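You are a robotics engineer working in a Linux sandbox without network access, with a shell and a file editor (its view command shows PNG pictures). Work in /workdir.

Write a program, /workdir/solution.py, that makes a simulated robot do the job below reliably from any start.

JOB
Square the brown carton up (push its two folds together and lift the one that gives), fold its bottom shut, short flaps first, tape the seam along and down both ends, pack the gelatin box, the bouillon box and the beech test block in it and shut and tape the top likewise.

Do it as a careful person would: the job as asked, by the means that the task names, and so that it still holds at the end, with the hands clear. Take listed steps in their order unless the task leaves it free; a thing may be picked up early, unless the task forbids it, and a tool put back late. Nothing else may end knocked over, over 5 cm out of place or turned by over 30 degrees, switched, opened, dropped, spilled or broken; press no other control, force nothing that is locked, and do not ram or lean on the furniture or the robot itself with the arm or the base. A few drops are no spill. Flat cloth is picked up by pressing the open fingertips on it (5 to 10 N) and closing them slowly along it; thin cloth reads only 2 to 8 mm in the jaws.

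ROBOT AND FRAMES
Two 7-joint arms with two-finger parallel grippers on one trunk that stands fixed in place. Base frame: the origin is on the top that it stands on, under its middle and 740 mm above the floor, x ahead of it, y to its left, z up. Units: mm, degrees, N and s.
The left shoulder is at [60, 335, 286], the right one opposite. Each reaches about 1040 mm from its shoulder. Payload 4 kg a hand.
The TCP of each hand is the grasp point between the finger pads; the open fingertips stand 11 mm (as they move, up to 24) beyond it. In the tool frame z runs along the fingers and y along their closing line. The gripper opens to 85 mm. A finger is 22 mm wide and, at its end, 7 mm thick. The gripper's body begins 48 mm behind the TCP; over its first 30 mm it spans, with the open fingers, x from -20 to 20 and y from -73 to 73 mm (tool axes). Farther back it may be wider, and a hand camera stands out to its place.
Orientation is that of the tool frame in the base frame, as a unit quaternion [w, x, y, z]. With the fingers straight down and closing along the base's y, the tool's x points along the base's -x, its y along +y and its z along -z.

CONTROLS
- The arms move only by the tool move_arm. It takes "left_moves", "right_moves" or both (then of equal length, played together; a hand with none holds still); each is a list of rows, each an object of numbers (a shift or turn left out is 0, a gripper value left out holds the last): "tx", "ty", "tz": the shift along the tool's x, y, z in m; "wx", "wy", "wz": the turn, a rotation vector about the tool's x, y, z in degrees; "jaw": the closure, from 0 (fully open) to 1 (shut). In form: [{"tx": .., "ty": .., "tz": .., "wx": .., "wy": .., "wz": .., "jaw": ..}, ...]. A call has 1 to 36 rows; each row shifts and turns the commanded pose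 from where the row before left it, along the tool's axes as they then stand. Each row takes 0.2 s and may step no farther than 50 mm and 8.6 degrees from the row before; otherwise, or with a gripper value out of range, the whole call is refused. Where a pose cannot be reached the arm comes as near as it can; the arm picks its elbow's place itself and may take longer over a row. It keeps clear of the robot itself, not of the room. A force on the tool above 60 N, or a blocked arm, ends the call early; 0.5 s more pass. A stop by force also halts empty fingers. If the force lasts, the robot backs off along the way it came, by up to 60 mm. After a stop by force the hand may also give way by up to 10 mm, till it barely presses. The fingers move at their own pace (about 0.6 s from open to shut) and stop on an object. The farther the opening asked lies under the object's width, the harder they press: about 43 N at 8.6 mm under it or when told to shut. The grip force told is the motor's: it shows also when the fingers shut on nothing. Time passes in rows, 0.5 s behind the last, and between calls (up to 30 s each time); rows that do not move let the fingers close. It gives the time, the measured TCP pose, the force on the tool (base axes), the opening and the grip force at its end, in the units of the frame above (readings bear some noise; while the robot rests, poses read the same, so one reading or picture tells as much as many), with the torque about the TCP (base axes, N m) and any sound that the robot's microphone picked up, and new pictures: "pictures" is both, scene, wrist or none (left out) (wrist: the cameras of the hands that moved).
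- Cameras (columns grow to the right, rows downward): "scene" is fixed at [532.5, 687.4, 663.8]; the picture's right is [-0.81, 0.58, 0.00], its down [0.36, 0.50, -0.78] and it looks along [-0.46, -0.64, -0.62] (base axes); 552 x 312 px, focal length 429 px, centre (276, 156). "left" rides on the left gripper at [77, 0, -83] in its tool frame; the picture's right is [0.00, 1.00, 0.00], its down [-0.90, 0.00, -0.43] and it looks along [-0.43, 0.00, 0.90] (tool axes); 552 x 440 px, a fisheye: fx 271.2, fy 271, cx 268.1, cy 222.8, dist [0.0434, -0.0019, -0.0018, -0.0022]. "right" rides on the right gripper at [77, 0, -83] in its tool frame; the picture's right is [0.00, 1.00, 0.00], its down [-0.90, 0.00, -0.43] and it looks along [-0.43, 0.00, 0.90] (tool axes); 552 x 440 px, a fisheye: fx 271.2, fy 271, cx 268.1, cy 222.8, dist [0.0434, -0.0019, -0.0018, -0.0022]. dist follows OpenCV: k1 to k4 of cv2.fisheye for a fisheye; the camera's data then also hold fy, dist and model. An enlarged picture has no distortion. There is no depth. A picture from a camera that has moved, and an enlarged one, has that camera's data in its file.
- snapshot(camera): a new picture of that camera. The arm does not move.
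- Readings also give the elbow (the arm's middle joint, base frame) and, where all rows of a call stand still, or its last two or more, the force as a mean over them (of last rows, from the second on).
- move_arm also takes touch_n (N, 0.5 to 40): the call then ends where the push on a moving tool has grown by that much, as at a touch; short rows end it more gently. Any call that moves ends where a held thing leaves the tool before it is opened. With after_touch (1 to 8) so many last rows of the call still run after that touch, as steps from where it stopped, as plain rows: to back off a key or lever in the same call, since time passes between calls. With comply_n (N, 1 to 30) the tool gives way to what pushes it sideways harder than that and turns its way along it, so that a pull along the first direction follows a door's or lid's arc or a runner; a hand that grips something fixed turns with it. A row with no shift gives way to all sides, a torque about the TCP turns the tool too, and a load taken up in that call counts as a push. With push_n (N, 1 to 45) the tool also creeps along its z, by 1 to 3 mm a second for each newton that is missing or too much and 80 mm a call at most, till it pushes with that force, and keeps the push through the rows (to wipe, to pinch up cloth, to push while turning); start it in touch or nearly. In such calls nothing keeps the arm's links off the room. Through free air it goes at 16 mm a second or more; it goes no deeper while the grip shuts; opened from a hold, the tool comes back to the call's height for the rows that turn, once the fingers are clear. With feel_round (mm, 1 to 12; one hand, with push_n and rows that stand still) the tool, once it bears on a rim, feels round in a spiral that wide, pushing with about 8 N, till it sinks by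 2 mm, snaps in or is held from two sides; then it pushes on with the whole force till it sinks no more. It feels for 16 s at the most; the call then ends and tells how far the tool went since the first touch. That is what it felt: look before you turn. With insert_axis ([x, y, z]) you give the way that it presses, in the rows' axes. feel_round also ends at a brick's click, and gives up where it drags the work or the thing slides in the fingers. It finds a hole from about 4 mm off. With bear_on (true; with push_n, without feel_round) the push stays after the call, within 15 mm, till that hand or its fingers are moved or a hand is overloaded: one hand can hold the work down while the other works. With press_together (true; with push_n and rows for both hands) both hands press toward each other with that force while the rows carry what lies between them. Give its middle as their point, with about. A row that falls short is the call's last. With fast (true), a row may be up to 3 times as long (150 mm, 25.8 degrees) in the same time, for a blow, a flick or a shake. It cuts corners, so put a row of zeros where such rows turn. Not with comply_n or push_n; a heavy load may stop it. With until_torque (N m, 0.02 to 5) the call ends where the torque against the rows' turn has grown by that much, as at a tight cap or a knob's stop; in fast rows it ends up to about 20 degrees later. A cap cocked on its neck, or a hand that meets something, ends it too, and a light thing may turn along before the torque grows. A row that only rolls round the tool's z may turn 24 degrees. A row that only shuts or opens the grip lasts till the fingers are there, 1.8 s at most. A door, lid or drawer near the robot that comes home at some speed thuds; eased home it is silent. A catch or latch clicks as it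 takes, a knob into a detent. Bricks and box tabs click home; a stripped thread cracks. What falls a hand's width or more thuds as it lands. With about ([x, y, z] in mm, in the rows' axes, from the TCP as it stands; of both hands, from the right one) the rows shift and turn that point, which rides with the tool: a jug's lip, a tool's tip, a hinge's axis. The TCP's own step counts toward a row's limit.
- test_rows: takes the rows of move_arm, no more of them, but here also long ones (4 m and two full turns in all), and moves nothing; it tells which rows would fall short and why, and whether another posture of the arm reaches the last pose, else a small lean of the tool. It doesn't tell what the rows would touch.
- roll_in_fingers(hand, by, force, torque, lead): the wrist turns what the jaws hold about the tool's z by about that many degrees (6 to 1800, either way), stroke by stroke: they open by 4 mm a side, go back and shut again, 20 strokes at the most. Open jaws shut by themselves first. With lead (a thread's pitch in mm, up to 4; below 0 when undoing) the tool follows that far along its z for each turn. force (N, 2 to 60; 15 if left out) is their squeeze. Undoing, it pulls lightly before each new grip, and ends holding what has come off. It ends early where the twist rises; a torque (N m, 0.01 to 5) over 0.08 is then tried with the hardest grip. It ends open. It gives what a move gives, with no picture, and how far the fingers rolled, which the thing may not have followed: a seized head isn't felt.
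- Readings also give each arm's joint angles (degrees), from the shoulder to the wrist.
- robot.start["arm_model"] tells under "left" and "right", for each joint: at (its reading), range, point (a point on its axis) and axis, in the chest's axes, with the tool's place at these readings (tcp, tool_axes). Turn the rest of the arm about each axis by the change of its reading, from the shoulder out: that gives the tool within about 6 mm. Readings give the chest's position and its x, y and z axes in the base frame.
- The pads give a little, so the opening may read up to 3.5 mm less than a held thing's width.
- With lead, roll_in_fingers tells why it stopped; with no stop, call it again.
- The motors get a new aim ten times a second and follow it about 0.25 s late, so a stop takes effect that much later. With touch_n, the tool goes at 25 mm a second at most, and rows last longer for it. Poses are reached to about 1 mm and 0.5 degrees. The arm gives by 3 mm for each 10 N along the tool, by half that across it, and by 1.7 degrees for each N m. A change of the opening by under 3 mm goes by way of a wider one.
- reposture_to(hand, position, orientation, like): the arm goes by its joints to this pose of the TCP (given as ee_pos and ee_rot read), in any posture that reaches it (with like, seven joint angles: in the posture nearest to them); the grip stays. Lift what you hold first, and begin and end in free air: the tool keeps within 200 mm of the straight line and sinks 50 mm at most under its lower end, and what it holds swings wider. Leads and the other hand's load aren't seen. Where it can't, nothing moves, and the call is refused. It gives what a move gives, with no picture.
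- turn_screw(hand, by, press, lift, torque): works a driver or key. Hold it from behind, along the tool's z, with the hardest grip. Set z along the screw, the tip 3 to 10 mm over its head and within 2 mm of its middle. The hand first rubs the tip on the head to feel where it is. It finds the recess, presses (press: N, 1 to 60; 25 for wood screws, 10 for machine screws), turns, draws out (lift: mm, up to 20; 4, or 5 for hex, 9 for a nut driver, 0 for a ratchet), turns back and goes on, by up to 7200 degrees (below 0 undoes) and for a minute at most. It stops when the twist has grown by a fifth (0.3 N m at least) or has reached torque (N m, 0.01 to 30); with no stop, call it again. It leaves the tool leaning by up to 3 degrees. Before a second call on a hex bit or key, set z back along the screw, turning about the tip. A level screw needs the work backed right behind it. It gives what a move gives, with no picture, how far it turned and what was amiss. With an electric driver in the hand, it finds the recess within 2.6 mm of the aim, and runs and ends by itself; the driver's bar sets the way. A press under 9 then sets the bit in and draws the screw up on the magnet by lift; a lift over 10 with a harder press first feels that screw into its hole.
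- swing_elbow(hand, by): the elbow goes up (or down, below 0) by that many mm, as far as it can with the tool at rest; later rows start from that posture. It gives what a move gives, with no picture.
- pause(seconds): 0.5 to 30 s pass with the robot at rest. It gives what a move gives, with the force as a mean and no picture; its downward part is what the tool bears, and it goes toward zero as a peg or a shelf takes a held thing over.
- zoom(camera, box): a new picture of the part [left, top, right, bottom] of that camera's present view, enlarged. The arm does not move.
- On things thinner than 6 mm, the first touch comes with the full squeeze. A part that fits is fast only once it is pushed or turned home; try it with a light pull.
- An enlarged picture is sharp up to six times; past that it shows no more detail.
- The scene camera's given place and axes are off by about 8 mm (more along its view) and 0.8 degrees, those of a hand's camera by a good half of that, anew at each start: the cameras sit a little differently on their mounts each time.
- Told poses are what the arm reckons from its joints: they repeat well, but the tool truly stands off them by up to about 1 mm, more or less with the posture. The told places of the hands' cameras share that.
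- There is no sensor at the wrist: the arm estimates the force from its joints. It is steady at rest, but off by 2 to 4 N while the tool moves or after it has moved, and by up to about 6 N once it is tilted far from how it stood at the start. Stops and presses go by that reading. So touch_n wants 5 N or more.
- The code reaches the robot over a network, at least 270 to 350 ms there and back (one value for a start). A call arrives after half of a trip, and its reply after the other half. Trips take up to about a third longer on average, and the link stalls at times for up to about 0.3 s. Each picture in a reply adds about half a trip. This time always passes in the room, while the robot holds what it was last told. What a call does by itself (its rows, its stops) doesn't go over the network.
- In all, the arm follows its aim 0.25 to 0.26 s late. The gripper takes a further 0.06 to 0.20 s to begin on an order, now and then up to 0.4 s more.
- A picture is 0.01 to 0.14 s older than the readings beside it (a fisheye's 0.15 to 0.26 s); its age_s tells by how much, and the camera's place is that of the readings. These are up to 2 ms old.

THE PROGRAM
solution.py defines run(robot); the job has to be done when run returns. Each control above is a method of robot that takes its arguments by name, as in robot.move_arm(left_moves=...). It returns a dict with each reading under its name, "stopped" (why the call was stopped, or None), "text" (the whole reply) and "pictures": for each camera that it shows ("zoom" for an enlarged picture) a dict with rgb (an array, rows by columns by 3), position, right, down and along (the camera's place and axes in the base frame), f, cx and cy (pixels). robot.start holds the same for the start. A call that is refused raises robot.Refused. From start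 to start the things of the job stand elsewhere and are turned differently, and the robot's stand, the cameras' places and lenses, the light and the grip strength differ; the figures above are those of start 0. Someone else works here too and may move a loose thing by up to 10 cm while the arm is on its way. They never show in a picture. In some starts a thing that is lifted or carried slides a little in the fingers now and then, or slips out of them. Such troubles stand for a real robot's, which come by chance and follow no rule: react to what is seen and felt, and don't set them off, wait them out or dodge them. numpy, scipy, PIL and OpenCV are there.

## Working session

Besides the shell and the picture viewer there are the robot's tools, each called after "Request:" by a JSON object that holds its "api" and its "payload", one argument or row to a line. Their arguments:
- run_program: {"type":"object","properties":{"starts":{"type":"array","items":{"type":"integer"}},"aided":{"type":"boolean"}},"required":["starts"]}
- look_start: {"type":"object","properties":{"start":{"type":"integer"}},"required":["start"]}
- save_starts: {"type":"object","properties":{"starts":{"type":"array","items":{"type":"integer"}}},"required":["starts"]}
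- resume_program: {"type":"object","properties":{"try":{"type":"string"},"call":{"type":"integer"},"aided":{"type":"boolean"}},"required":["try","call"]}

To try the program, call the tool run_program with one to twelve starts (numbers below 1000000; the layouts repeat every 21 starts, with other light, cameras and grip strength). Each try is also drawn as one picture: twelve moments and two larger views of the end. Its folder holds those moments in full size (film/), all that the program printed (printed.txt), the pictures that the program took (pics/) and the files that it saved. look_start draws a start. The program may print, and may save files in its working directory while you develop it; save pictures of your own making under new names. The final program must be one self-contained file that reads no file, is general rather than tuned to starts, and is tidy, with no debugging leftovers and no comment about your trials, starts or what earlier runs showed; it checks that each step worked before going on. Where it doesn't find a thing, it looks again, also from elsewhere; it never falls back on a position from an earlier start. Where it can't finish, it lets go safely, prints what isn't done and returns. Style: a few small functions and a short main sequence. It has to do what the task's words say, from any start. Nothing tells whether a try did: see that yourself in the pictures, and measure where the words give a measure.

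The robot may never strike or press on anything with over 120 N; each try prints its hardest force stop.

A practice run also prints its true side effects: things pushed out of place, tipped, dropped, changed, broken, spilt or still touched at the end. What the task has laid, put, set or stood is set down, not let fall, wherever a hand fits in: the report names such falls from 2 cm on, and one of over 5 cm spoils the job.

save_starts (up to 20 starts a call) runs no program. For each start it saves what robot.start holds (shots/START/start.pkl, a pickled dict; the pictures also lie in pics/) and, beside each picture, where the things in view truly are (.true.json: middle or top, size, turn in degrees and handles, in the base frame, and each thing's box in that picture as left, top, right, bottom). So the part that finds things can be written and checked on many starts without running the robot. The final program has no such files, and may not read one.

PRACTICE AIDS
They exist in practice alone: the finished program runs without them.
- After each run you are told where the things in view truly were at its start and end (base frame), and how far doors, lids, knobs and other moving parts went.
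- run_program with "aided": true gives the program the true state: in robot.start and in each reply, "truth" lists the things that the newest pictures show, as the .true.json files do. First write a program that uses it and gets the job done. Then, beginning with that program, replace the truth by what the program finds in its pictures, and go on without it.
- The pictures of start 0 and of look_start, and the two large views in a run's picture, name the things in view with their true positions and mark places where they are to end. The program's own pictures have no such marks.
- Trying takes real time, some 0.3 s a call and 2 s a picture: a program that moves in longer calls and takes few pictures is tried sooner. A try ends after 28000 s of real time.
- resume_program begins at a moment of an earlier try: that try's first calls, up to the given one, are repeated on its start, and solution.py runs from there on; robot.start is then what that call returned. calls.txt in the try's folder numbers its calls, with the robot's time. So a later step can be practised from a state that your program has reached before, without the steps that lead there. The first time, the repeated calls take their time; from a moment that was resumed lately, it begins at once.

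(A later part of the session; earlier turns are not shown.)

```bash
cd /workdir; sed -n 1,400p src/f_job.py
```

```text
# ---------------------------------------------------------------- picking and placing

OVER_FLAPS = 200


def from_above(T, height=110):
    return [shifted(T, height * Z), T]


def first(options, what):
    for option in options:
        return option
    raise OutOfReach(f"no arm can reach {what}")


def nearer_first(T):
    return HANDS[::1 if T[1, 3] > 0 else -1]


def carry(arms, h, A, B, height=110):
    """Down to A, up again, across, and down to B."""
    return from_above(A) + arms.over_bench(h, shifted(A, height * Z), shifted(B, height * Z)) + [B]


def pick_up(scene, thing, h, grip, way):
    """Takes a thing in a posture that suits the way that the hand is to go from the grip's pose."""
    arms, width = scene.arms, thing.width
    path = scene.approach(thing, lambda: {h: way(thing.pose @ grip)})[h]
    arms.set_opening([h], min(85, width + 32))
    if thing is scene.gun:
        arms.feel({h: path[:2]})
        arms.set_opening([h], 0)
    else:
        arms.feel({h: [path[0], shifted(path[1], 21 * Z)]})
        arms.feel({h: path[1]}, step=1.5, force=7)
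        arms.close_gently(h, width)
    if not arms.grips(h) or abs(arms.opening(h) - width) > 6:
        raise Failed(f"the fingers missed the {thing.name}")
    arms.held[h] = thing, grip
    if thing is scene.gun and not thing.form.any():
        thing.core = grip @ scene.core_in_hand(h)
    arms.shift([h], 110 * Z, step=20)


def put_down(scene, h, goal, height=110, slack=22):
    """Lowers the held thing till it stands, at most slack above the goal."""
    arms = scene.arms
    thing, grip = arms.held[h]
    arms.reach({h: from_above(goal @ grip, height)})
    if thing is scene.gun and not thing.form.any():
        grip = scene.grip_on_gun(h)
    if arms.move({h: shifted(goal @ grip, 22 * Z)}, step=10, touch_n=12):
        arms.move({h: shifted(goal @ grip, -6 * Z)}, step=3, touch_n=7)
    elif apart(arms.at(h), goal @ grip)[0] > slack:
        arms.dead_ends[h].append(arms.aim[h])
        arms.move({h: shifted(goal @ grip, height * Z)}, step=20)
        raise Failed(f"the {thing.name} came down on something")
    thing.pose, thing.fell = goal, thing is scene.gun and thing.form.any()
    del arms.held[h]
    arms.set_opening([h], arms.opening(h) + 8)
    arms.shift([h], height * Z, step=20)


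def can_take(arms, h, thing, T, grip, room=8, gap=-3):
    """Whether the hand can come down on the thing at T, with that much room and that gap to the other things."""
    return arms.gap_to_things(carried(T @ grip, hand_balls(thing.width + 12)), thing) > gap and arms.can(h, from_above(T @ grip), room)


def item_grips(arms, item, T, leans, depth, room, carton_pose=None):
    """The hands and grips with which the item can be taken at T, also with the open carton at carton_pose."""
    for lean, h, out in itertools.product(leans, nearer_first(T), (X, -X)):
        grip = pose((item.form[2] + 20 - depth) * Z, leaning(out, lean))
        hand = carried(T @ grip, hand_balls(item.width + 12))
        if carton_pose is None or box_gap(hand, *spanning(carton_pose, [-114, -121, 0], [114, 121, 180])) > min(room, 22) - 6:
            if can_take(arms, h, item, T, grip, room):
                yield h, grip


def work_zone(scene):
    """Boxes round the parts of the bench that the carton and the hands will sweep before the packing is done."""
    carton, site = copy(scene.carton), pose(scene.site[:3, 3])
    zone = [spanning(site, [-138, -138, 0], [138, 138, 0])]
    if carton.stance != "upright":
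        zone += [spanning(site, [0, -135, 0], [155, 135, 0]), spanning(site, [-45, -600, 0], [140, 600, 0])]
    if carton.stance == "lying":
        zone += [(T, carton.bounds()[1] + 15) for start in (carton.pose, scene.flat_place) for T in sliding(scene, start)]
        if carton.form[0] <= 18:
            carton.pose = scene.flat_place
        hand = carried(np.array(pinning(carton, *way_to_pin(scene.arms, carton))[:3]), hand_balls(0)).reshape(-1, 4)
        zone += [(lying_at(x, y, 0), np.full(3, min(r, 28) + 12)) for x, y, z, r in hand if z - r < 37]
    return zone


def in_the_way(item, T, zone, margin=0):
    return any(within(carried(T, item.solids(item.form)), box, margin).any() for box in zone)


def free_places(scene, thing, radius, yaws=range(0, 180, 45)):
    """Places for the thing outside the work zone and a hand's width from other things, those near the site first."""
    zone = work_zone(scene) + [(T, half + [25, 40, 0]) for T, half in (other.box() for other in scene.arms.standing(thing))]
    spots = GRID[::2, ::2][(scene.open_bench & (norm(GRID - scene.site[:3, 3], axis=2) < radius))[::2, ::2]]
    spots = spots[within(spots, scene.bench, -80 if thing is scene.gun else -36) & ~np.any([within(spots, box, 25) for box in zone], 0)]
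    for p, yaw in itertools.product(sorted(spots, key=lambda p: norm(p - scene.site[:3, 3])), yaws):
        T = lying_at(*p[:2], yaw) @ pose(-thing.middle())
        if not in_the_way(thing, T, zone, 5) and scene.arms.room(carried(T, thing.balls())) > 10:
            yield T


def ways_to_pack(scene, item, T, carton_pose, room):
    """The hands, grips and slots that take the item from T into the carton, with the hand's camera over its middle."""
    for h, grip in item_grips(scene.arms, item, T, (0, 10, -10), 14, room, carton_pose):
        slot = item.packed() @ lying_at(0, 0, 180 * (grip[0, 0] < 0))
        if scene.arms.can(h, carry(scene.arms, h, T @ grip, carton_pose @ slot @ grip, OVER_FLAPS), room):
            yield h, grip, slot


def begin_stroke(scene, thing, way, shifts):
    """Takes shut fingers to the start of way(R, shift), for the first shift that a hand can make. Returns hand and path."""
    arms = scene.arms
    arms.set_opening(HANDS, 0)
    for room, by, lean, h, angle in itertools.product((16, -2), shifts, (0, 20, 35, 50), nearer_first(thing.pose), range(0, 360, 30)):
        path = partial(way, leaning(heading(angle), lean), by)
        if arms.gap_to_things(carried(np.array(path()), hand_balls(0)), thing) > 0 and arms.can(h, path(), room):
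            return h, scene.approach(thing, lambda: {h: path()})[h]
    raise OutOfReach(f"no arm can reach the {thing.name}")


def end_stroke(scene, thing, h, by):
    scene.arms.shift([h], 110 * Z)
    thing.pose = shifted(thing.pose, by)
    scene.find(thing, [scene.picture(h)])
    scene.arms.rest(*HANDS)


def draw_out(scene, thing):
    """Slides a thing under the fingertips out of a place where no hand can take it."""
    arms = scene.arms

    def gain(by):
        places = [carried(shifted(thing.pose, share * by), thing.balls()) for share in (0.3, 0.6, 1)]
        room = sum(min(arms.room(balls), arms.gap_to_things(balls, thing), 80) for balls in places)
        return room - norm(thing.top() + by - scene.site[:3, 3]) / 3 + 500 * within(thing.top()[None] + by, scene.bench, -50).all()

    def way(R, by):
        T = touching(thing.top() + by / 7, R, -Z)
        return from_above(T) + from_above(shifted(T, by))[::-1]

    shifts = sorted(70 * heading(np.arange(0, 360, 30)[:, None]), key=gain, reverse=True)
    h, path = begin_stroke(scene, thing, way, [by for by in shifts if gain(by) > gain(0 * Z) - 40])
    by = (path[2] - path[1])[:3, 3]
    arms.feel({h: shifted(path[1], 15 * Z)})
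    arms.move({h: shifted(path[1], -10 * Z)}, step=3, touch_n=6)
    arms.move({h: [shifted(arms.aim[h], shift - 4 * Z) for shift in (0, by)]}, step=8)
    end_stroke(scene, thing, h, by)


def grips_in_reach(scene, thing, grips):
    """What grips() gives once the thing has been drawn out far enough for a grip."""
    for _ in range(3):
        if found := list(grips()):
            return found
        draw_out(scene, thing)
    return list(grips())


def shift_item(scene, item, places):
    """Takes the item to the first of the places that a hand can carry it to."""
    arms = scene.arms
    arms.rest(*HANDS)
    grips = list(item_grips(arms, item, item.pose, (0, 20, -20, 35), 20, 8))
    grips = grips or grips_in_reach(scene, item, lambda: item_grips(arms, item, item.pose, (0, 10, -10, 25, -25, 40), 16, 3))
    goals = (place @ lying_at(0, 0, yaw) for place in places for yaw in (0, 180))
    h, grip, goal = first(((h, grip, goal) for goal in goals for h, grip in grips if can_take(arms, h, item, goal, grip, 18, 12)
                           and arms.can(h, carry(arms, h, item.pose @ grip, goal @ grip))), f"a free place for the {item.name}")
    pick_up(scene, item, h, grip, lambda T: carry(arms, h, T, goal @ grip))
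    put_down(scene, h, goal)
    scene.find(item, [scene.picture(h)])


def places_to_pack_from(scene, item, carton_pose):
    return (T for T in free_places(scene, item, 470) if any(ways_to_pack(scene, item, T, carton_pose, 15)))


def set_aside(scene, item):
    """Takes an item out of the carton's way, if possible to where it can be packed from."""
    if in_the_way(item, item.pose, work_zone(scene)):
        in_reach = (T for T in free_places(scene, item, 950) if any(item_grips(scene.arms, item, T, (0, 20), 20, 40, scene.site)))
        shift_item(scene, item, itertools.chain(places_to_pack_from(scene, item, scene.site), in_reach))


def pack(scene, item):
    arms, carton = scene.arms, scene.carton
    if item not in arms.things:
        return
    arms.rest(*HANDS)
    if not any(ways_to_pack(scene, item, item.pose, carton.pose, 3)):
        shift_item(scene, item, places_to_pack_from(scene, item, carton.pose))
        arms.rest(*HANDS)
    h, grip, slot = first(ways_to_pack(scene, item, item.pose, carton.pose, 3), f"the {item.name}")
    pick_up(scene, item, h, grip, lambda T: carry(arms, h, T, carton.pose @ slot @ grip, OVER_FLAPS))
    scene.approach(carton, lambda: {h: from_above(carton.pose @ slot @ grip, OVER_FLAPS)})
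    put_down(scene, h, carton.pose @ slot, OVER_FLAPS, 86 - item.form[2])
    if not scene.is_packed(item, scene.picture(h)):
        raise Failed(f"the {item.name} does not show in the carton")


# ---------------------------------------------------------------- setting the carton up

def sliding(scene, start):
    """The flat carton's way to its place. It turns with the fingers only while it slides, so a short way gets a detour."""
    detour = max(0, 80 - apart(start, scene.flat_place)[0]) * SIDE[scene.gun_hand] * Y
    return [shifted(between(start, scene.flat_place, k / 4), detour * sin(45 * k)) for k in range(5)]


def drag_into_place(scene):
    """Slides the flat carton under the fingertips to where both hands reach its folds."""
    arms, carton = scene.arms, scene.carton

    def way(grip):
        return from_above(carton.pose @ grip, 170) + [T @ grip for T in sliding(scene, carton.pose)[1:]]

    for slack in (1, 1.2, 1.5, 2.5):
        if near(carton.pose, scene.flat_place, 14 * slack, 4 * slack):
            return
        arms.rest(*HANDS)
        grips = [pose([x, 0, 14], leaning(out, 0)) for x in (0, -60, 60) for out in (X, -X, Y, -Y)]
        h, grip = first(((h, grip) for grip in grips for h in HANDS if arms.can(h, way(grip))), "the flat carton")
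        path = scene.approach(carton, lambda: {h: way(grip)})[h]
        arms.move({h: shifted(path[1], 90 * Z)})
        arms.feel({h: shifted(path[1], 18 * Z)})
        arms.move({h: path[1]}, step=4)
        arms.move({h: path[2:]}, step=10, angle=3)
        arms.shift([h], 100 * Z)
        carton.pose = scene.flat_place
        scene.look_at_carton()
    raise Failed("the flat carton does not follow the fingers")


def against(point, out, lean, depth, forward):
    """Shut fingers whose flank touches point from the side out, depth above their tips, the wrist tipped ahead."""
    ahead = unit(X - out * out[0])
    R = leaning(out, lean)
    R = axes(R[:, 2] * cos(forward) - ahead * sin(forward), R[:, 0])
    return pose(point - R @ [-11, 0, 22 - depth], R)


def at_low_fold(carton, angle, push):
    """The hand that backs the fold which stays on the bench, while the walls stand at this angle."""
    e, late = carton.pose[:3, 0], max(0, angle - 50)
    return against(carton.low_fold() + (push - BOARD * sin(angle)) * e + (5 + late / 5) * Z, -e, 0.7 * late, 0, 32 + late / 4)


def at_high_fold(carton, angle, push=0):
    """The hand on the fold that gives: under it with the fingers' flank, and past upright with their tips."""
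    e = carton.pose[:3, 0]
    foot = carton.low_fold() + (LENGTH - push) * e + BOARD * Z
    along, normal = cos(angle) * e + sin(angle) * Z, sin(angle) * e - cos(angle) * Z
    lean, depth = np.interp(angle, [0, 40], [0, 10]), np.interp(angle, [2, 20, 45], [0.4, 8, 14])
    T = against(foot + WIDTH * along + BOARD * normal, e, lean, depth, 32)
    return T if angle < 90 else touching(foot + (WIDTH - 18) * along + BOARD * normal, T[:3, :3], -normal)


def fold_hands(carton):
    """The hand for the fold that gives, and the hand for the other fold."""
    return HANDS[::1 if carton.pose[1, 0] > 0 else -1]


def push_open(scene):
    """Pushes the two folds together and lifts the one that gives."""
    arms, carton = scene.arms, scene.carton
    if carton.form[0] > 18:
        return
    drag_into_place(scene)
    (lifter, stopper), low, high = fold_hands(carton), partial(at_low_fold, carton), partial(at_high_fold, carton)
    arms.set_opening(HANDS, 0)
    paths = scene.approach(carton, lambda: {stopper: from_above(low(2, -15), 90) + [low(55, 0), low(88, 0)],
                                            lifter: from_above(high(2, -15), 90) + [high(55), high(88)]})
    arms.feel({h: path[:2] for h, path in paths.items()})
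    arms.move({stopper: low(2, 12), lifter: high(2, 14)}, step=3)
    arms.move({lifter: [high(10, 13), high(20, 11)]}, step=3)
    sweep = [(a, np.interp(a, [20, 55], [3, 0])) for a in np.r_[20:88:16j]] + [(a, 0) for a in np.r_[80:22:9j]] + [(22, -15)]
    arms.move({stopper: [low(*place) for place in sweep], lifter: [high(*place) for place in sweep]}, step=14)
    arms.shift(HANDS, 90 * Z)
    carton.open_to(33)
    scene.look_at_carton()
    if carton.form[0] <= 18:
        raise Failed("the fold did not give")


def pinning(carton, swing, lean):
    """The path on which the fingertips pin a lower flap to the bench. They come from ahead, or from swing further round."""
    e, ahead = carton.pose[:3, 0], carton.pose[:3, 1] * np.sign(carton.pose[0, 1])
    R = leaning(e * sin(swing) - ahead * cos(swing), -lean)
    T = touching(carton.low_fold() + 98 * e + np.copysign(112, cos(swing)) * ahead + BOARD * Z, R, -Z)
    return [shifted(T, 8 * Z - 50 * R[:, 2]), shifted(T, 8 * Z)] + 3 * [shifted(T, -7 * Z)]


def way_to_pin(arms, carton):
    def fits(way):
        return any(room > 0 for _, room, _, _ in arms.ways(fold_hands(carton)[1], pinning(carton, *way), True, 100))

    return first(filter(fits, [(0, 52), (152, 58), (152, 62), (152, 65), (160, 65)]), "a flap to pin")


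def square_up(scene):
    """Pins a flap to the bench and takes the walls past upright, as they spring back."""
    arms, carton = scene.arms, scene.carton
    if carton.form[0] > 72:
        return
    (lifter, pinner), high = fold_hands(carton), partial(at_high_fold, carton)
    arms.set_opening(HANDS, 0)
    way = way_to_pin(arms, carton)
    paths = scene.approach(carton, lambda: {pinner: pinning(carton, *way),
                                            lifter: from_above(high(carton.form[0] - 6, -15), 90) + [high(55), high(88), high(135)]})
    arms.feel({h: path[:2] for h, path in paths.items()})
    arms.move({pinner: paths[pinner][2]}, step=3)
    arms.move({lifter: [high(a) for a in np.linspace(carton.form[0] - 6, 127, 20)]})
    arms.move({lifter: [high(a) for a in range(129, 144, 2)]}, touch_n=10)
    arms.move({lifter: [high(a) for a in np.linspace(128, 70, 9)] + [high(70, -20)]})
    arms.move({lifter: shifted(arms.aim[lifter], 60 * Z), pinner: paths[pinner][1]}, step=12)
    arms.move({pinner: paths[pinner][0]})
    carton.open_to(80)
    scene.look_at_carton()
    if carton.form[0] <= 72:
        raise Failed("the carton does not stay open")


def roll_over(scene, grasp, start, end, goal, stance):
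    """Holds the carton between both hands at grasp, rolls it about the line between them and sets it down at goal.

    start and end tell where the hands' cameras point: 0 is ahead, 90 up and 180 back.
    """
    arms, carton = scene.arms, scene.carton
    half = (LENGTH if abs(carton.pose[1, 0]) > 0.7 else WIDTH) / 2 + BOARD

    def hand(h, angle, gap):
        out, camera, lean = SIDE[h] * Y, X * cos(angle) + Z * sin(angle), 15 * cos(angle)
        R = axes(-out * cos(lean) - camera * sin(lean), camera)
        return pose(out * (half + gap + 11 * abs(sin(lean))) - 22.5 * R[:, 2], R)

    def plan():
        point, yaw = carried(carton.pose, grasp[None])[0], (bearing(carton.pose[:3, 0]) + 45) % 90 - 45
        frame = pose(point, turn(Z, yaw))
        corners = carried(inv(frame) @ carton.pose, carton.solids(carton.form).reshape(-1, 3))
        paths = {h: [frame @ hand(h, start, gap) for gap in (38, 10, -8)] for h in HANDS}
        for share in np.linspace(0, 1, max(abs(end - start) // 6, 8)):
            low = (corners @ turn(Y, (start - end) * share).T).min(0)
            x, y, _ = point + (goal - point) * share
            x = max(x + 55 * (start != end) * sin(180 * share) ** 0.7, 92 - low[0])
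            frame = pose([x, y, 12 - low[2]], turn(Z, yaw * (1 - share)))
            for h in HANDS:
                paths[h].append(frame @ hand(h, start + (end - start) * share, -8))
        return paths

    def check_squeeze():
        if (arms.give("left") - arms.give("right"))[1] < 6:
            raise Failed("the hands do not feel the carton between them")

    arms.set_opening(HANDS, 21)
    paths = scene.approach(carton, plan)
    arms.move({h: path[:2] for h, path in paths.items()})
    arms.move({h: path[2] for h, path in paths.items()}, step=4)
    check_squeeze()
    # The fingers keep opening a little, or the robot may take their give for a lost grip and stop squeezing.
    arms.move({h: path[3:] for h, path in paths.items()}, step=12, opening=24.3)
    check_squeeze()
    arms.shift(HANDS, -16 * Z, step=3, touch_n=7, opening=27.6)
    arms.move({h: shifted(arms.aim[h], 48 * SIDE[h] * Y) for h in HANDS}, step=6)
    centre = turn(Y, start - end) @ (carton.box()[0][:3, 3] - carried(carton.pose, grasp[None])[0]) + goal
    carton.pose = lying_at(*centre[:2], 90 * round(bearing(carton.pose[:3, 0]) / 90))
    form = carton.form if stance == carton.stance else np.array([90.0, 0, 0])
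    carton.stance, carton.form = stance, form
    scene.look_at_carton()
    if abs(carton.form[2] - form[2]) > 35:
        raise Failed("the carton does not stand with its open flaps up")


def stand_on_its_top(scene):
    if scene.carton.stance != "lying":
        return
    if scene.carton.pose[0, 1] < 0:
        roll_over(scene, np.array([0, 28, 102]), 0, 90, 232 * X, "inverted")
    else:
        roll_over(scene, np.array([0, 22, 114]), 90, 0, scene.site[:3, 3], "inverted")


def turn_upright(scene):
    if scene.carton.stance != "upright":
        roll_over(scene, 98 * Z, 180, 0, scene.site[:3, 3], "upright")


def off_site(scene):
    """How far the carton, whose two ends are alike, is shifted and turned from the site."""
    if apart(scene.carton.pose, scene.site)[1] > 110:
        scene.carton.pose = scene.carton.pose @ lying_at(0, 0, 180)
    return apart(scene.carton.pose, scene.site)


def slide_to_site(scene):
    """Takes the standing carton by a long flap and slides it round till it stands as the site does."""
```

```bash
cd /workdir; sed -n 401,760p src/f_job.py
```

```text
    arms, carton = scene.arms, scene.carton

    def way(grip):
        return from_above(carton.pose @ grip, 70) + [
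            shifted(between(carton.pose, scene.site, k / 10), 3 * (k < 10) * Z) @ grip for k in range(1, 11)]

    for slack in (1, 1, 1.5):
        if np.less(off_site(scene), (12 * slack, 5 * slack)).all():
            return
        h = OTHER[scene.gun_hand]
        arms.rest(scene.gun_hand)
        arms.set_opening([h], 45)
        grips = [pose([0, 77 * side, carton.rim], turn(X, side * carton.form[2])) @ pose(63 * Z, leaning(out, 0))
                 for side in (-1, 1) for out in (X, -X)]
        grip = first((grip for grip in grips if arms.can(h, way(grip))), "the carton's flap")
        path = scene.approach(carton, lambda: {h: way(grip)})[h]
        arms.feel({h: path[:2]})
        arms.set_opening([h], 0)
        arms.move({h: path[2:]}, step=15, angle=5)
        arms.set_opening([h], 45)
        arms.shift([h], 70 * Z)
        carton.pose = scene.site
        scene.look_at_carton()
    raise Failed("the carton does not turn with the hand")


def bring_back_to_site(scene):
    """Lifts a standing carton that has strayed back between both hands, or else slides it by an open flap."""
    carton = scene.carton
    if carton.stance == "lying" or np.less(off_site(scene), (22, 8)).all():
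        return
    with suppress(OutOfReach):
        if off_site(scene)[1] < 40:
            return roll_over(scene, min(98, carton.rim - 21) * Z, 0, 0, scene.site[:3, 3], carton.stance)
    with suppress(OutOfReach):
        if carton.form[2] < 65:
            slide_to_site(scene)


# ---------------------------------------------------------------- flaps and tape

def on_flaps(scene, kind, angles, inside=False):
    """Paths on which the fingertips of the two hands follow a pair of flaps through these angles."""
    carton, paths = scene.carton, {}
    axis, half, drop, radius, leans, thick = {"short": (X, LENGTH / 2, BOARD, 55, (12, 12), 4),
                                              "long": (Y, WIDTH / 2, 0, 50, (10, 26), 1)}[kind]
    axis = axis * np.sign((carton.pose[:3, :3] @ axis) @ [1, SIDE[scene.gun_hand], 0])
    for h, out, lean in zip((OTHER[scene.gun_hand], scene.gun_hand), (-axis, axis), leans):
        paths[h] = []
        for a in angles:
            along, normal = Z * cos(a) - out * sin(a), out * cos(a) + Z * sin(a)
            R = leaning(out, np.interp(a, [-30, 25, 100, 150], [0, lean, lean, 0]))
            point = half * out + (carton.rim - drop) * Z + radius * along + (0 if inside else thick) * normal
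            paths[h].append(carton.pose @ touching(point, R, normal if inside else -normal))
    return paths


def bend_flaps(scene, kind, start, end, back):
    """Bends a pair of flaps from start to end and follows them back. Returns False if they jam on the way."""
    arms, inside = scene.arms, end < start

    def sweep(a, b):
        return on_flaps(scene, kind, np.linspace(a, b, int(abs(b - a) / 8) + 2), inside)

    arms.set_opening(HANDS, 25 if kind == "short" else 42)
    paths = scene.approach(scene.carton, lambda: {
        h: from_above(shifted(path[0], (0 if inside else 25) * path[0][:3, 0] * [1, 1, 0]), 70) + path
        for h, path in sweep(start, end).items()})
    free = arms.move(paths, step=20, touch_n=18)
    if free:
        arms.move(sweep(end, back))
    arms.move({h: shifted(arms.aim[h], (scene.carton.rim + 130 - arms.aim[h][2, 3]) * Z) for h in HANDS}, step=20)
    return free


def spread_long_flaps(scene):
    if not bend_flaps(scene, "long", scene.carton.form[2] + 20, -80, -30):
        raise Failed("the long flaps do not bend outward")
    scene.carton.form[2] = -40
    scene.look_at_carton()


def fold_flaps(scene):
    """Overbends the short flaps so that they stay level, then creases the long ones over them."""
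    carton = scene.carton
    if carton.form[2] > 15:
        spread_long_flaps(scene)
    bend_flaps(scene, "short", min(carton.form[1], 60) - 5, 168, 85)
    carton.form[1] = 90
    if not bend_flaps(scene, "long", carton.form[2] - 12, 91, 30):
        raise Failed("the long flaps jam on the short ones")
    carton.form[2] = 45
    scene.look_at_carton()


class Taping:
    """Poses and moves of the hand with the tape gun. Places are the roller's, from the middle of the seam."""

    END = LENGTH / 2 + BOARD + Gun.ROLLER_RADIUS
    DOWN, PUSH = -47, 8

    def __init__(self, scene, grip):
        self.arms, self.h, self.carton = scene.arms, scene.gun_hand, scene.carton
        self.grip, self.offset = grip, np.zeros(3)

    def seam(self):
        return self.carton.pose @ pose((self.carton.rim + 2.5) * Z + self.offset)

    def tool(self, x, z, tilt, force=0 * Z):
        """The aim at which the roller presses with that force, as the arm gives."""
        roller = self.seam() @ pose([x, 0, z], axes(Y, Z * sin(tilt) - X * cos(tilt)))
        T, force = roller @ inv(Gun.ROLLER) @ self.grip, self.carton.pose[:3, :3] @ force
        lever = roller[:3, 3] - T[:3, 3]
        return shifted(T, 0.45 * force + 3e-5 * np.cross(np.cross(lever, force), lever))

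    def outline(self):
        return [self.tool(*place) for place in (
            (-self.END - 16, 18, -22), (-self.END - 16, self.DOWN, -22), (-self.END, 12, -22), (-5, 12, -22),
            (0, 12, -22), (self.END, 12, 15), (self.END, self.DOWN, 15), (self.END, self.DOWN, -8), (self.END + 40, 20, 0))]

    def press(self, x, z, tilt, normal):
        """Rolls to a place, and corrects the carton's place by where the roller bears on it."""
        give, _ = apart(self.tool(x, z, tilt), self.tool(x, z, tilt, -self.PUSH * normal))
        for _ in range(6):
            self.arms.move({self.h: self.tool(x, z, tilt, -self.PUSH * normal)}, step=5, angle=3)
            roller = inv(self.seam()) @ self.arms.at(self.h) @ inv(self.grip) @ Gun.ROLLER
            miss = normal @ (roller[:3, 3] - [x, 0, z])
            self.offset += miss * normal
            if abs(miss) < give / 4:
                return
        raise Failed("the roller does not bear on the carton")

    def start(self):
        """Up the first end and along the first half of the seam."""
        arms, h, top = self.arms, self.h, Gun.ROLLER_RADIUS
        arms.feel({h: self.outline()[:2]})
        for z in (self.DOWN, -8):
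            self.press(-self.END, z, -22, -X)
        arms.move({h: [self.tool(-113, 6, -22), self.tool(-110, top - 1, -22)]}, step=3)
        for x in (-100, -55, -5):
            self.press(x, top, -22, Z)

    def finish(self):
        """Along the second half of the seam and down the other end, where tipping the gun back cuts the tape."""
        arms, h, top = self.arms, self.h, Gun.ROLLER_RADIUS
        for x, tilt in ((30, -18), (62, -2), (85, 13)):
            self.press(x, top, tilt, Z)
        corner = [self.tool(self.END - top + 15 * sin(a), 14 * cos(a), 15) for a in (0, 30, 60, 90)]
        arms.move({h: [self.tool(108, top, 15, -self.PUSH * Z), *corner, self.tool(self.END + 2, -8, 15)]}, step=4)
        for z in (-10, self.DOWN):
            self.press(self.END, z, 15, X)
        for tilt in range(8, -17, -6):
            blade = max(0, 13.8 * cos(tilt) - 24 * sin(tilt) - top)
            arms.move({h: self.tool(self.END + blade, self.DOWN, tilt, -self.PUSH * X)}, angle=3)
            if "snap" in arms.reply["text"]:
                break

    def lift_off(self):
        """Away from the carton, and so far that the tape tears if it is not cut."""
        roller = inv(self.seam()) @ self.arms.at(self.h) @ inv(self.grip) @ Gun.ROLLER
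        out = (roller[2, 3] < 0) * np.sign(roller[0, 3]) * self.carton.pose[:3, 0]
        self.arms.move({self.h: [shifted(self.arms.aim[self.h], by) for by in (30 * out, 30 * out + 75 * Z, 150 * Z - 20 * out)]}, step=12)


def holding(carton, x, y, height, aside=1):
    """A hand whose fingertips press on the long flaps: square across the seam, or leant aside for the tape gun."""
    R = leaning(heading(-43 * aside), 24 + 15 * aside)
    return carton.pose @ touching(np.array([x, y, carton.rim + 2.5 + height]), R, -Z)


def hold_shut(scene, holder, postures):
    """Presses the long flaps down, and sees where that has left the carton.

    The fingers come together before the hand leans aside, or they would turn the carton with them.
    """
    arms, carton = scene.arms, scene.carton
    holds = [(62, 0, 100, 0), (62, 0, -2, 0), (62, 0, -5, 0), (62, 0, -5, 0.5), (62, 0, -6)]
    path = scene.approach(carton, lambda: {holder: [holding(carton, *hold) for hold in holds]}, postures)[holder]
    arms.move({holder: path[:2]}, step=6)
    arms.set_opening([holder], 36)
    arms.move({holder: path[2:]}, step=6, angle=5)
    shut = copy(carton)
    shut.form = np.array([carton.form[0], 90, 90])
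    found = scene.fit(shut, [scene.picture(holder)], [carton.pose @ lying_at(0, 0, yaw) for yaw in (-10, 0, 10)], rigid=True)
    if not (2 < arms.give(holder)[2] < 10.5 and found and near(found[0], carton.pose, 22, 9)):
        raise Failed("the long flaps do not lie shut under the fingers")
    carton.pose, carton.form = found[0], shut.form


def look_at_end(scene, end):
    """A picture of the seam and of one end of the carton."""
    arms, carton = scene.arms, scene.carton

    def views():
        for h, across, height in itertools.product(HANDS[::1 if edge[1] > -end * 120 else -1], (0, -70, 70), (270, 330)):
            eye = carried(carton.pose, np.array([[end * 240, across, carton.rim + height]]))[0]
            for up in (end * X, -Y, Y):
                yield h, view(eye, edge, carton.pose[:3, :3] @ up)

    edge = carried(carton.pose, np.array([[end * LENGTH / 2, 0, carton.rim]]))[0]
    arms.rest(*HANDS)
    return scene.picture_from(*first(((h, T) for h, T in views() if arms.can(h, [T], 35)), "a view of the carton's end"))


def is_taped(carton, picture, end):
    """Whether one half of the seam and the wall below it look unlike the bare card beside them."""
    looks = cv2.blur(np.dstack([picture.tint, 0.5 * np.log(picture.grey + 4.0)]), (3, 3))
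    on_top = [(end * x, carton.rim + 3) for x in range(0, 101, 5)]
    on_wall = [(end * (LENGTH / 2 + BOARD), carton.rim - down) for down in range(14, 31, 2)]
    for places in (on_top, on_wall):
        lines = carried(carton.pose, np.array([[[x, y, z] for x, z in places] for y in (-10, 10, -40, 40)]))
        seen = picture.sample(looks, lines)
        if np.median(norm(seen[:2] - seen[2:], axis=2)) < 0.06:
            return False
    return True


def on_handle(lean, x, out=X):
    """A grip on the gun's handle, with the hand's camera toward out and the wrist leant the other way."""
    return pose([x, 0, 31], leaning(out, -lean))


def pick_up_gun(scene, h, grip, work):
    """Takes the gun, if possible in a posture that the arm can keep on its way to the work's path and along it."""
    arms, down = scene.arms, from_above(scene.gun.pose @ grip)
    onward = arms.over_bench(h, down[0], work[0]) + work
    if not arms.can(h, down + onward, 0):
        onward = []
    pick_up(scene, scene.gun, h, grip, lambda T: from_above(T) + onward)


def tip_gun_over(scene):
    """Pushes the gun off the rim of its roll and onto its side plate."""
    gun = scene.gun

    def way(R, by):
        start, end = (touching(gun.top() + shift, R, -Z) for shift in (-by - 34 * Z, by + 4 * Z))
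        return from_above(start) + from_above(end)[::-1]

    toward_plate = 55 * sin(gun.form[0]) * gun.pose[:3, 1]
    h, path = begin_stroke(scene, gun, way, [toward_plate])
    scene.arms.feel({h: path[:3]})
    gun.form = np.zeros(2)
    end_stroke(scene, gun, h, toward_plate)


def take_stray_gun(scene):
    """Takes the gun with a grip that leads home, or else to a place with such a grip. Returns the hand and its goal."""
    arms, gun, hands = scene.arms, scene.gun, (scene.gun_hand, OTHER[scene.gun_hand])
    if abs(gun.form[0]) == 90:
        tip_gun_over(scene)
    options = [on_handle(lean, x, out) for out, leans in ((X, (25, 0, 45, -20, 60)), (-X, (0, -30, 20))) for x in (18, -15) for lean in leans]
    grips = grips_in_reach(scene, gun, lambda: ((h, grip) for h in hands for grip in options if can_take(arms, h, gun, gun.pose, grip)))
    homeward = [grip for grip in options if can_take(arms, hands[0], gun, gun.home, grip)]
    relays = (T for T in free_places(scene, gun, 950, range(0, 360, 45))
              if any(can_take(arms, hands[0], gun, T, grip, 20) for grip in homeward))
    goal, h, grip = first(((T, h, grip) for T in itertools.chain([gun.home], relays) for h, grip in grips
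                           if can_take(arms, h, gun, T, grip)), "the tape gun")
    pick_up_gun(scene, h, grip, from_above(goal @ grip))
    return h, goal


def hand_over(arms, giver, taker, grip):
    arms.set_opening([taker], 0)
    if not arms.grips(taker):
        raise Failed("the other hand missed the tape gun")
    arms.held[taker] = arms.held.pop(giver)[0], grip
    arms.set_opening([giver], 60)


def turn_gun_over(scene):
    """The other hand takes the hanging gun by the end of its handle and turns it round for a new grip."""
    arms, h, helper = scene.arms, scene.gun_hand, OTHER[scene.gun_hand]
    hanging, grip = pose([180, 160 * SIDE[h], 300], axes(heading(45 * SIDE[h]), -Z)), arms.held[h][1]
    tail = [pose([-40, 0, 29], axes(X, -Z) @ turn(Z, angle)) for angle in (0, 90, 180)]
    turning, away = [hanging @ T for T in tail], hanging @ grip @ pose(-110 * Z)
    arms.set_opening([helper], 60)
    arms.reach({h: [hanging @ grip, away]})
    arms.reach({helper: from_above(turning[0], 70) + turning})
    arms.feel({helper: turning[0]})
    hand_over(arms, h, helper, tail[0])
    arms.move({h: away})
    arms.move({helper: turning})
    arms.feel({h: hanging @ grip})
    hand_over(arms, helper, h, grip)
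    scene.gun.form = (180, 0) - scene.gun.form
    arms.shift([helper], 70 * Z)
    arms.rest(helper)


def put_gun_back(scene):
    """Lays the gun where it was found, with its side plate down. Where one grip does not do, it takes more."""
    arms, gun = scene.arms, scene.gun
    for _ in range(4):
        arms.rest(*HANDS)
        h, goal = (scene.gun_hand, gun.home) if arms.held else take_stray_gun(scene)
        if gun.is_home() and gun.form.any():
            turn_gun_over(scene)
        put_down(scene, h, goal)
        scene.find(gun, [scene.picture(h)])
        if gun.is_home() and not gun.form.any():
            return
    raise Failed("the tape gun does not lie where it was found")


def fetch_gun(scene):
    arms, gun, h = scene.arms, scene.gun, scene.gun_hand

    def grips():
        options = itertools.starmap(on_handle, [(45, 24), (45, 8), (52, -10), (58, -24), (68, -24), (25, 28)])
        return (grip for grip in options if can_take(arms, h, gun, gun.pose, grip) and arms.can(h, Taping(scene, grip).outline()))

    arms.rest(*HANDS)
    if gun.form.any() or next(grips(), None) is None:
        put_gun_back(scene)
    taping = Taping(scene, first(grips(), "the tape gun"))
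    pick_up_gun(scene, h, taping.grip, taping.outline())
    return taping


def draw_tape(scene):
    """One hand holds the long flaps shut while the other draws the tape over them and down both ends."""
    arms, carton, h, holder = scene.arms, scene.carton, scene.gun_hand, OTHER[scene.gun_hand]
    taping, ahead, beside = fetch_gun(scene), (62, 0, -6), (15, -55, -5)
    postures = arms.best_postures({h: taping.outline(), holder: [holding(carton, *hold) for hold in 4 * [ahead] + 5 * [beside]]})
    hold_shut(scene, holder, postures)
    arms.reach({h: taping.outline()}, postures)
    try:
        taping.grip = scene.grip_on_gun(h)
        taping.start()
        arms.shift([holder], 40 * Z, step=6)
        arms.move({holder: [holding(carton, 50, -58, 35), holding(carton, 15, -55, 12)]}, step=15, opening=17)
        arms.move({holder: holding(carton, *beside)}, step=4)
        taping.grip = scene.grip_on_gun(h)
        taping.finish()
        carton.taped_as = carton.stance
    finally:
        taping.lift_off()
    arms.move({holder: holding(carton, 15, -60, 60)}, step=10)


def tape_seam(scene):
    carton, gun = scene.carton, scene.gun
    if carton.taped_as != carton.stance:
        draw_tape(scene)
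    if scene.arms.held or gun.form.any() or not gun.is_home():
        put_gun_back(scene)
    pictures = {end: look_at_end(scene, end) for end in (-1, 1)}
    scene.find(carton, list(pictures.values()))
    if not all(is_taped(carton, picture, end) for end, picture in pictures.items()):
        carton.taped_as = None
        raise Failed("the tape does not lie along the seam and down both ends")
```

```bash
cd /workdir; cat src/d_things.py src/e_scene.py
```

```text
# ---------------------------------------------------------------- things

CORNERS = np.array(list(itertools.product((-1, 1), repeat=3)))
LENGTH, WIDTH, DEPTH, FLAP, BOARD = 220, 150, 101, 76, 4     # the carton's inner size, flaps and thickness


def slab(centre, size):
    return np.add(centre, CORNERS * size / 2)


class Thing:
    """Something made of convex solids. Its origin is on the bench, its x axis along its length.

    Each kind has solids(form), and in give the steps in which a picture may change its form.
    """

    def __init__(self, name, colours, form):
        self.name, self.colours, self.form = name, colours, np.array(form, float)
        self.pose, self.fell = None, False

    def stances(self):
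        """The forms that it may be found in after a fall, the likeliest first."""
        return [self.form]

    def bounds(self):
        points = self.solids(self.form).reshape(-1, 3)
        return (points.max(0) + points.min(0)) / 2, (points.max(0) - points.min(0)) / 2

    def middle(self):
        """The place on the bench under its bulk, in its own frame."""
        return self.solids(self.form).mean((0, 1)) * [1, 1, 0]

    def top(self):
        return carried(self.pose, self.middle()[None])[0] + self.solids(self.form)[:2, :, 2].max() * Z

    def box(self):
        centre, half = self.bounds()
        return self.pose @ pose(centre), half

    def balls(self):
        """A row of balls along each solid."""
        return np.array([[*centre, norm(s[0] - s[3]) / 2] for s in self.solids(self.form)
                         for centre in np.linspace(s[:4].mean(0), s[4:].mean(0), 7)[1::2]])


class Item(Thing):
    """A box to pack. Its form is its size as it lies, and the fingers close on its y sides."""

    give = np.zeros(3)

    def __init__(self, name, colour, size, slot):
        super().__init__(name, [colour], size)
        self.slot = slot

    @property
    def width(self):
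        return self.form[1]

    def solids(self, form):
        return slab(form[2] / 2 * Z, form)[None]

    def stances(self):
        return [size for size in itertools.permutations(self.form) if (size[0] > size[1]) == (self.form[0] > self.form[1])]

    def packed(self):
        """Its pose in the carton: near the middle, clear of the short flaps' sweep."""
        side, y, yaw = self.slot
        return pose([side * (self.form[1] / 2 + 8) + 4, y, 7], turn(Z, yaw))


class Gun(Thing):
    """The tape gun, from the middle of its handle. Its form is its roll and pitch from lying with the side plate down."""

    ROLLER = pose([228.3, -34.1, 29], turn(Z, 53))           # x toward the blade, z along the axle
    ROLLER_RADIUS, CORE_RADIUS = 12.5, 37
    give, width = np.zeros(2), 22

    def __init__(self):
        super().__init__("tape gun", ["red", "amber"], [0, 0])
        roll = [carried(lying_at(127, 26, yaw), slab(0 * Z, [103, 34, 48])) for yaw in range(0, 180, 36)]
        nose = carried(lying_at(209, -20, -35), slab(0 * Z, [70, 8, 48]))
        self.shape = np.array([slab(2 * X, [130, self.width, 26]), *roll, nose])
        self.core = pose([126, 26, 53])                      # the upper face of the roll's red core
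        self.home = None

    def solids(self, form):
        shape = self.shape @ (turn(Y, form[1]) @ turn(X, form[0])).T
        return shape + max(29, -shape[..., 2].min()) * Z

    def stances(self):
        return [(0, 0), (90, -7), (-90, -19), (180, 0)]

    def is_home(self):
        return near(self.pose, self.home, 30, 15)


class Carton(Thing):
    """Its form is the angle between its walls and the angles of its upper short and long flaps."""

    def __init__(self):
        super().__init__("carton", ["brown", "amber"], [2, 0, 0])
        self.stance, self.taped_as = "lying", None

    @property
    def give(self):
        return [4, 0, 0 if self.stance == "lying" else 8]

    @property
    def rim(self):
        """The height of the upper long flaps' folds."""
        return DEPTH + (2.5 if self.stance == "upright" else FLAP)

    def surrounds(self, thing):
        return within(thing.top()[None], (self.pose, np.array([LENGTH, WIDTH]) / 2)).all()

    def low_fold(self):
        """The middle of the fold that stays on the bench while the lying carton is opened."""
        return self.pose[:3, 3] - (LENGTH + WIDTH * cos(self.form[0])) / 2 * self.pose[:3, 0]

    def open_to(self, angle):
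        self.pose = self.pose @ pose(WIDTH / 2 * (cos(angle) - cos(self.form[0])) * X)
        self.form = np.array([angle, 0.0, 0.0])

    def solids(self, form):
        side, end = WIDTH / 2 * heading(max(form[0], 2)), LENGTH / 2 * X
        corners, rim, panels = [end - side, end + side, side - end, -end - side], self.rim * Z, []
        for a, b, flap in zip(corners, corners[1:] + corners[:1], [*form[1:]] * 2):
            out = unit([b[1] - a[1], a[0] - b[0], 0])
            panels += [[a, b - a, rim, BOARD * out],
                       [a + rim, b - a, FLAP * (Z * cos(flap) - out * sin(flap)), BOARD * out]]
        if self.stance == "upright":
            panels.append([corners[3], 2 * end, 2 * side, BOARD * Z])
        solids = np.c_[np.ones(8), CORNERS > 0] @ np.array(panels)
        if self.stance == "lying":
            return solids[..., [0, 2, 1]] + [0, -FLAP - DEPTH / 2, side[1] + BOARD]
        return solids


# ---------------------------------------------------------------- finding things

CELL = 8
GRID = np.dstack([*np.mgrid[-960:960:CELL, -960:960:CELL], np.zeros((1920 // CELL,) * 2)])
UNSEEN = [(X, 610, 2000), (-X, 90, 2000), (Y, 700, 2000), (-Y, 700, 2000), (X, 380, 280)]   # side, distance, height
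SURVEY = [([200, 180, 560], [60, 150, 0], -X),               # eye, target and up of the left hand's views
          ([220, 60, 450], [100, 380, 0], -Y),
          ([330, 370, 450], [120, 90, 0], X - Y),
          ([420, 200, 440], [130, 130, 0], X + Y)]


def colour_cast(picture):
    """By how much the bench's tint in this picture differs from its own."""
    tints = picture.sample(picture.tint, GRID)[(norm(GRID - 100 * X, axis=2) < 280) & (picture.sample(picture.clear, GRID) == 1)]
    bluer_half = tints[np.argsort(tints @ [1, -1])[:len(tints) // 2]]
    return np.median(bluer_half, 0) - TINTS["bench"]


def without_specks(mask, least_width):
    disc = cv2.getStructuringElement(cv2.MORPH_ELLIPSE, (least_width // CELL | 1,) * 2)
    return cv2.morphologyEx(np.uint8(mask), cv2.MORPH_OPEN, disc)


def largest_patch(mask):
    _, labels, stats, _ = cv2.connectedComponentsWithStats(without_specks(mask, 100))
    return labels == 1 + np.argmax(np.r_[stats[1:, cv2.CC_STAT_AREA], 0])


def leaning_board(T, left, right, front):
    return spanning(T @ pose(front * Y, turn(X, -22)), [left, 0, 0], [right, 250, 305])


class Scene:
    """Knows where the bench and the things are, and looks for them with the hands' cameras."""

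    def __init__(self, robot):
        self.robot, self.arms = robot, Arms(robot)
        self.carton, self.gun = Carton(), Gun()
        self.items = [Item("gelatin box", "purple", [85, 54, 30], (-1, -23, 90)),
                      Item("bouillon box", "green", [75, 46, 32], (1, -25, 90)),
                      Item("beech test block", "brown", [40, 60, 35], (0, 47, -90))]
        self.arms.things = [self.carton, self.gun, *self.items]
        self.arms.furniture = [(pose(out * (reach + 1000)), np.array([1000, 1000, height])) for out, reach, height in UNSEEN]
        self.calibration = {}
        self.bench = self.open_bench = self.flat_place = self.site = self.gun_hand = None

    def loose_items(self):
        return [item for item in self.items if item in self.arms.things]

    def picture(self, h, masked=True):
        shot = self.robot.snapshot(camera=h)["pictures"][h]
        robot_balls = np.vstack([TRUNK, *map(self.arms.balls, HANDS)]) if masked else TRUNK[:0]
        return Picture(shot, robot_balls).correct(*self.calibration[h])

    def picture_from(self, h, T):
        self.arms.reach({h: [T]})
        return self.picture(h)

    def look_round(self, h):
        self.arms.rest(OTHER[h])
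        return [self.picture_from(h, view(*np.array(row) * [1, SIDE[h], 1])) for row in SURVEY]

    def survey(self):
        """Calibrates both cameras, maps the bench, finds the things and picks the place to work at."""
        arms, pictures = self.arms, []
        arms.move({h: shifted(arms.aim[h], (400 - arms.aim[h][2, 3]) * Z) for h in HANDS})
        for h in sorted(HANDS, key=lambda h: SIDE[h] * arms.aim[h][1, 3]):
            self.calibration[h] = np.eye(4), 0
            own = self.look_round(h)
            self.calibration[h] = mount_error(own), colour_cast(own[0])
            pictures += [p.correct(*self.calibration[h]) for p in own]
        self.take_stock(pictures)

    def take_stock(self, pictures):
        self.map_bench(pictures)
        self.find_all(pictures)
        self.gun.home = self.gun.pose
        self.gun_hand = "left" if self.gun.pose[1, 3] > 0 else "right"
        self.site, x = (lying_at(230, -88, 0), 215) if self.gun_hand == "left" else (lying_at(234, 85, -90), 230)
        self.flat_place = lying_at(x, 0, np.copysign(90, self.carton.pose[1, 0]))

    def map_bench(self, pictures):
        """Finds the bench and the instruction board on it. Behind and beside the bench the arms keep out."""
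        def share(masks):
            seen = np.sum([p.sample(mask & p.clear, GRID) for p, mask in zip(pictures, masks)], 0)
            return seen / np.maximum(looks, 1)

        looks = np.sum([p.sample(p.clear, GRID) for p in pictures], 0)
        blue, brown = share(p.tint @ [-1, 1] > 0.1 for p in pictures), share(p.votes(["brown"]) > 0 for p in pictures)
        top = without_specks(cv2.morphologyEx(np.uint8(blue > 0.5), cv2.MORPH_CLOSE, np.ones((3, 3))), 110) > 0
        centre, size, angle = cv2.minAreaRect(GRID[top][:, :2].astype(np.float32))
        T, (long, short) = lying_at(*centre, angle + 90 * (size[0] < size[1])), np.sort(size)[::-1] / 2
        self.bench = self.arms.bench = T, np.array([long, short, 0])
        card = largest_patch(within(GRID, self.bench) & (brown > 0.7))
        board = GRID[largest_patch(within(GRID, self.bench, -20) & (blue < 0.35) & (looks > 0.9) & ~card)]
        T = T @ lying_at(0, 0, 180 * (carried(inv(T), GRID[card])[:, 1].mean() > 0))     # y toward the wall
        far = np.sign(T[:3, 0] @ T[:3, 3])
        self.arms.furniture = [spanning(T, [-2000, short, 0], [2000, 2000, 2000]),
                               spanning(T, [far * long, -2000, 0], [far * 2000, 2000, 2000]),
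                               spanning(T, [-far * (long + 150), -2000, 0], [-far * 2000, 0, 45]),
                               leaning_board(T, -far * (long + 255), -far * 2000, 50)]
        self.open_bench = within(GRID, self.bench)
        if len(board):
            def front(frame):
                points = carried(inv(frame), board)
                return points[points[:, 1] < points[:, 1].min() + 50]

            T = max((T @ lying_at(0, 0, yaw) for yaw in range(-30, 31, 2)), key=lambda frame: len(front(frame)))
            (left, y, _), (right, _, _) = front(T).min(0) - CELL, front(T).max(0) + CELL
            self.arms.furniture.append(leaning_board(T, left, right, y))
            self.open_bench &= ~within(GRID, spanning(T, [left - 20, y - 20, 0], [right + 20, 2000, 0]))

    def votes(self, thing, picture):
        """The picture's votes for the thing, without those of the pixels that other things account for."""
        votes = picture.votes(thing.colours)
        if thing is self.gun:
            votes[picture.votes(["brown"]) > 0] = 0             # sheen pales the tape
        votes[picture.floor(self.bench)] = -1
        if thing is self.gun and thing.fell:
            votes[picture.has(STEEL_TINT)] = 0                  # its side plate may be on top
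        for other in self.arms.standing():
            if other.name != thing.name:
                solids = carried(other.pose, other.solids(other.form) * [1.04, 1.04, 1])
                votes.flat[picture.cover(PIXELS, solids)] = 0
        return votes

    def fit(self, thing, pictures, guesses, rigid=False):
        """Fits the thing's outline to its colours in the pictures. Returns its pose and form, or None."""
        votes = [self.votes(thing, p) for p in pictures]

        def covered(x, grown=1):
            solids = carried(lying_at(*x[:3]), thing.solids(x[3:]) * [grown, grown, 1])
            return np.concatenate([p.cover(v, solids) for p, v in zip(pictures, votes)])

        def score(x):
            return covered(x).sum() - 5 * np.abs(x[3:] - thing.form).sum()

        def best(form):
            starts = sorted((np.r_[T[:2, 3], bearing(T[:3, 0]), form] for T in guesses), key=score)
            return climb(score, max((climb(score, x, steps, 0) for x in starts[-3:]), key=score), steps, 4)

        steps = [8, 8, 4, *np.multiply(thing.give, not rigid)]
        x = best(thing.form)
        for other in map(best, thing.stances() if thing.fell else []):
            x = other if score(other) > score(x) + 0.1 * abs(score(x)) else x
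        inner, outer = covered(x), covered(x, 1.4)
        filled = (inner > 0).sum() / max(100, (inner != 0).sum())
        spilt = ((outer > 0.8).sum() - (inner > 0.8).sum()) / max(100, (outer != 0).sum() - (inner != 0).sum())
        self.quality = filled, spilt
        on_bench = within(carried(lying_at(*x[:3]), thing.middle()[None]), self.bench, 120 if thing.fell else 20).all()
        return (lying_at(*x[:3]), x[3:]) if on_bench and filled > 0.5 and spilt < 0.5 else None

    def likely_poses(self, thing, pictures):
        """Poses round the spot of the bench that looks most like the thing."""
        centre, half = thing.bounds()
        votes = np.array([p.sample(self.votes(thing, p), GRID + centre[2] * Z) for p in pictures])
        share = np.maximum(votes, 0).sum(0) / (np.abs(votes).sum(0) + 0.1) * self.open_bench
        spread = np.sqrt(half[0] * half[1]) / CELL
        blob = cv2.GaussianBlur(share, (0, 0), 0.6 * spread) - 1.3 * cv2.GaussianBlur(share, (0, 0), 1.6 * spread)
        x, y, _ = GRID.reshape(-1, 3)[blob.argmax()]
        return [lying_at(x, y, yaw) @ pose(-thing.middle()) for yaw in range(0, 360, 20)]

    def recognise(self, thing, pictures):
        """Looks for the thing in these pictures, first where it was. Returns whether it is there."""
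        guesses = [thing.pose] + (self.likely_poses(thing, pictures) if thing.fell else [])
        found = thing.pose is not None and self.fit(thing, pictures, guesses)
        if not found:
            found = self.fit(thing, pictures, self.likely_poses(thing, pictures))
            if found and thing is self.carton and found[1][0] < 15:
                found = self.slots_first(found[0], pictures), found[1]
        if found:
            thing.pose, thing.form = found
        return bool(found)

    @staticmethod
    def slots_first(T, pictures):
        """Turns the flat carton's pose so that x points from the slots in its upper layer to the fold that gives."""
        lines = np.array([[[x, y, 12] for y in np.r_[-115:-60:5, 65:120:5]] for x in np.arange(-12, 13) - (LENGTH - WIDTH) / 2])

        def darkness(T):
            greys = [np.median(p.sample(p.grey, carried(T, lines)), axis=1) for p in pictures
                     if p.sample(p.clear, carried(T, lines)).mean() > 0.9]
            return np.mean([np.median(grey) - grey.min() for grey in greys] or 0)

        return max((T, T @ lying_at(0, 0, 180)), key=darkness)

    def find(self, thing, pictures):
        """Finds the thing in these pictures, or else by looking round."""
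        if self.recognise(thing, pictures):
            return
        if not any(self.recognise(thing, self.look_round(h)) for h in HANDS if h not in self.arms.held):
            raise Failed(f"the {thing.name} is nowhere to be seen")

    def find_all(self, pictures):
        for thing in self.arms.things:
            self.find(thing, pictures)

    def is_packed(self, item, picture):
        """Whether a picture into the carton shows the item. If so it no longer counts as a thing on the bench."""
        floor = picture.cover(PIXELS, carried(self.carton.pose, slab(30 * Z, [LENGTH - 30, WIDTH - 30, 0])[None]))
        own, grey = picture.votes(item.colours).flat[floor] > 0, picture.grey.flat[floor]
        if "brown" in item.colours:
            own &= grey > 1.3 * np.median(grey[own])            # wood is lighter than card in its own shade
        if own.mean() > 0.02:
            self.arms.things.remove(item)
        return item not in self.arms.things

    def core_in_hand(self, h):
        """Where the red core of the gun's roll shows, in the frame of the hand that holds the gun."""
        picture, core = self.picture(h, masked=False), inv(self.arms.held[h][1]) @ self.gun.core
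        votes, rim = picture.votes(["red"]), Gun.CORE_RADIUS * heading(np.arange(0, 360, 15)[None, :, None])
        sight = axes((inv(core) @ CAMERA)[:3, 3], Y)

        def slipped(x):
            return core @ pose(sight @ x[:3], turn(Y, x[3]))

        def covered(x):
            return picture.cover(votes, carried(self.arms.at(h) @ slipped(x), rim))

        x = climb(lambda x: covered(x).sum(), np.zeros(4), [4, 4, 8, 2], 4)
        return slipped(x) if covered(x).mean() > 0.7 and near(slipped(x), core, 60, 25) else core

    def grip_on_gun(self, h):
        """Looks how the gun sits in the hand, as it may slide and tip between the fingers."""
        grip = self.gun.core @ inv(self.core_in_hand(h))
        self.arms.held[h] = self.gun, grip
        return grip

    def look_at_carton(self):
        """Finds the carton from both sides, or with the one hand that is free."""
        centre, pictures = self.site[:3, 3], []
        for h in sorted(set(HANDS) - set(self.arms.held), key=lambda h: SIDE[h] * self.arms.aim[h][1, 3]):
            out = np.array([110, 240 * SIDE[h], 0])
            pictures.append(self.picture_from(h, view(centre + out + 500 * Z, centre + 80 * Z, out)))
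        self.find(self.carton, pictures)
        return pictures

    def approach(self, thing, plan, like=None):
        """Takes the hands to the starts of the paths that plan() gives, and makes sure that the thing is still there."""
        paths, place, form = plan(), thing.pose, thing.form
        self.arms.reach(paths, like)
        seen = self.recognise(thing, [self.picture(h) for h in paths]) and near(place, thing.pose, 15, 10)
        if thing is self.carton:
            thing.pose, thing.form = place, form                # from so near it is seen less well than before
            if not seen:
                self.look_at_carton()
                if seen := near(place, thing.pose, 15, 10):
                    self.arms.rest(*set(HANDS) - set(paths))
                    self.arms.reach(plan(), like)
        if not seen or (thing.fell and not np.allclose(thing.form, form, atol=6)):
            raise Failed(f"the {thing.name} is not where it was")
        return plan()
```

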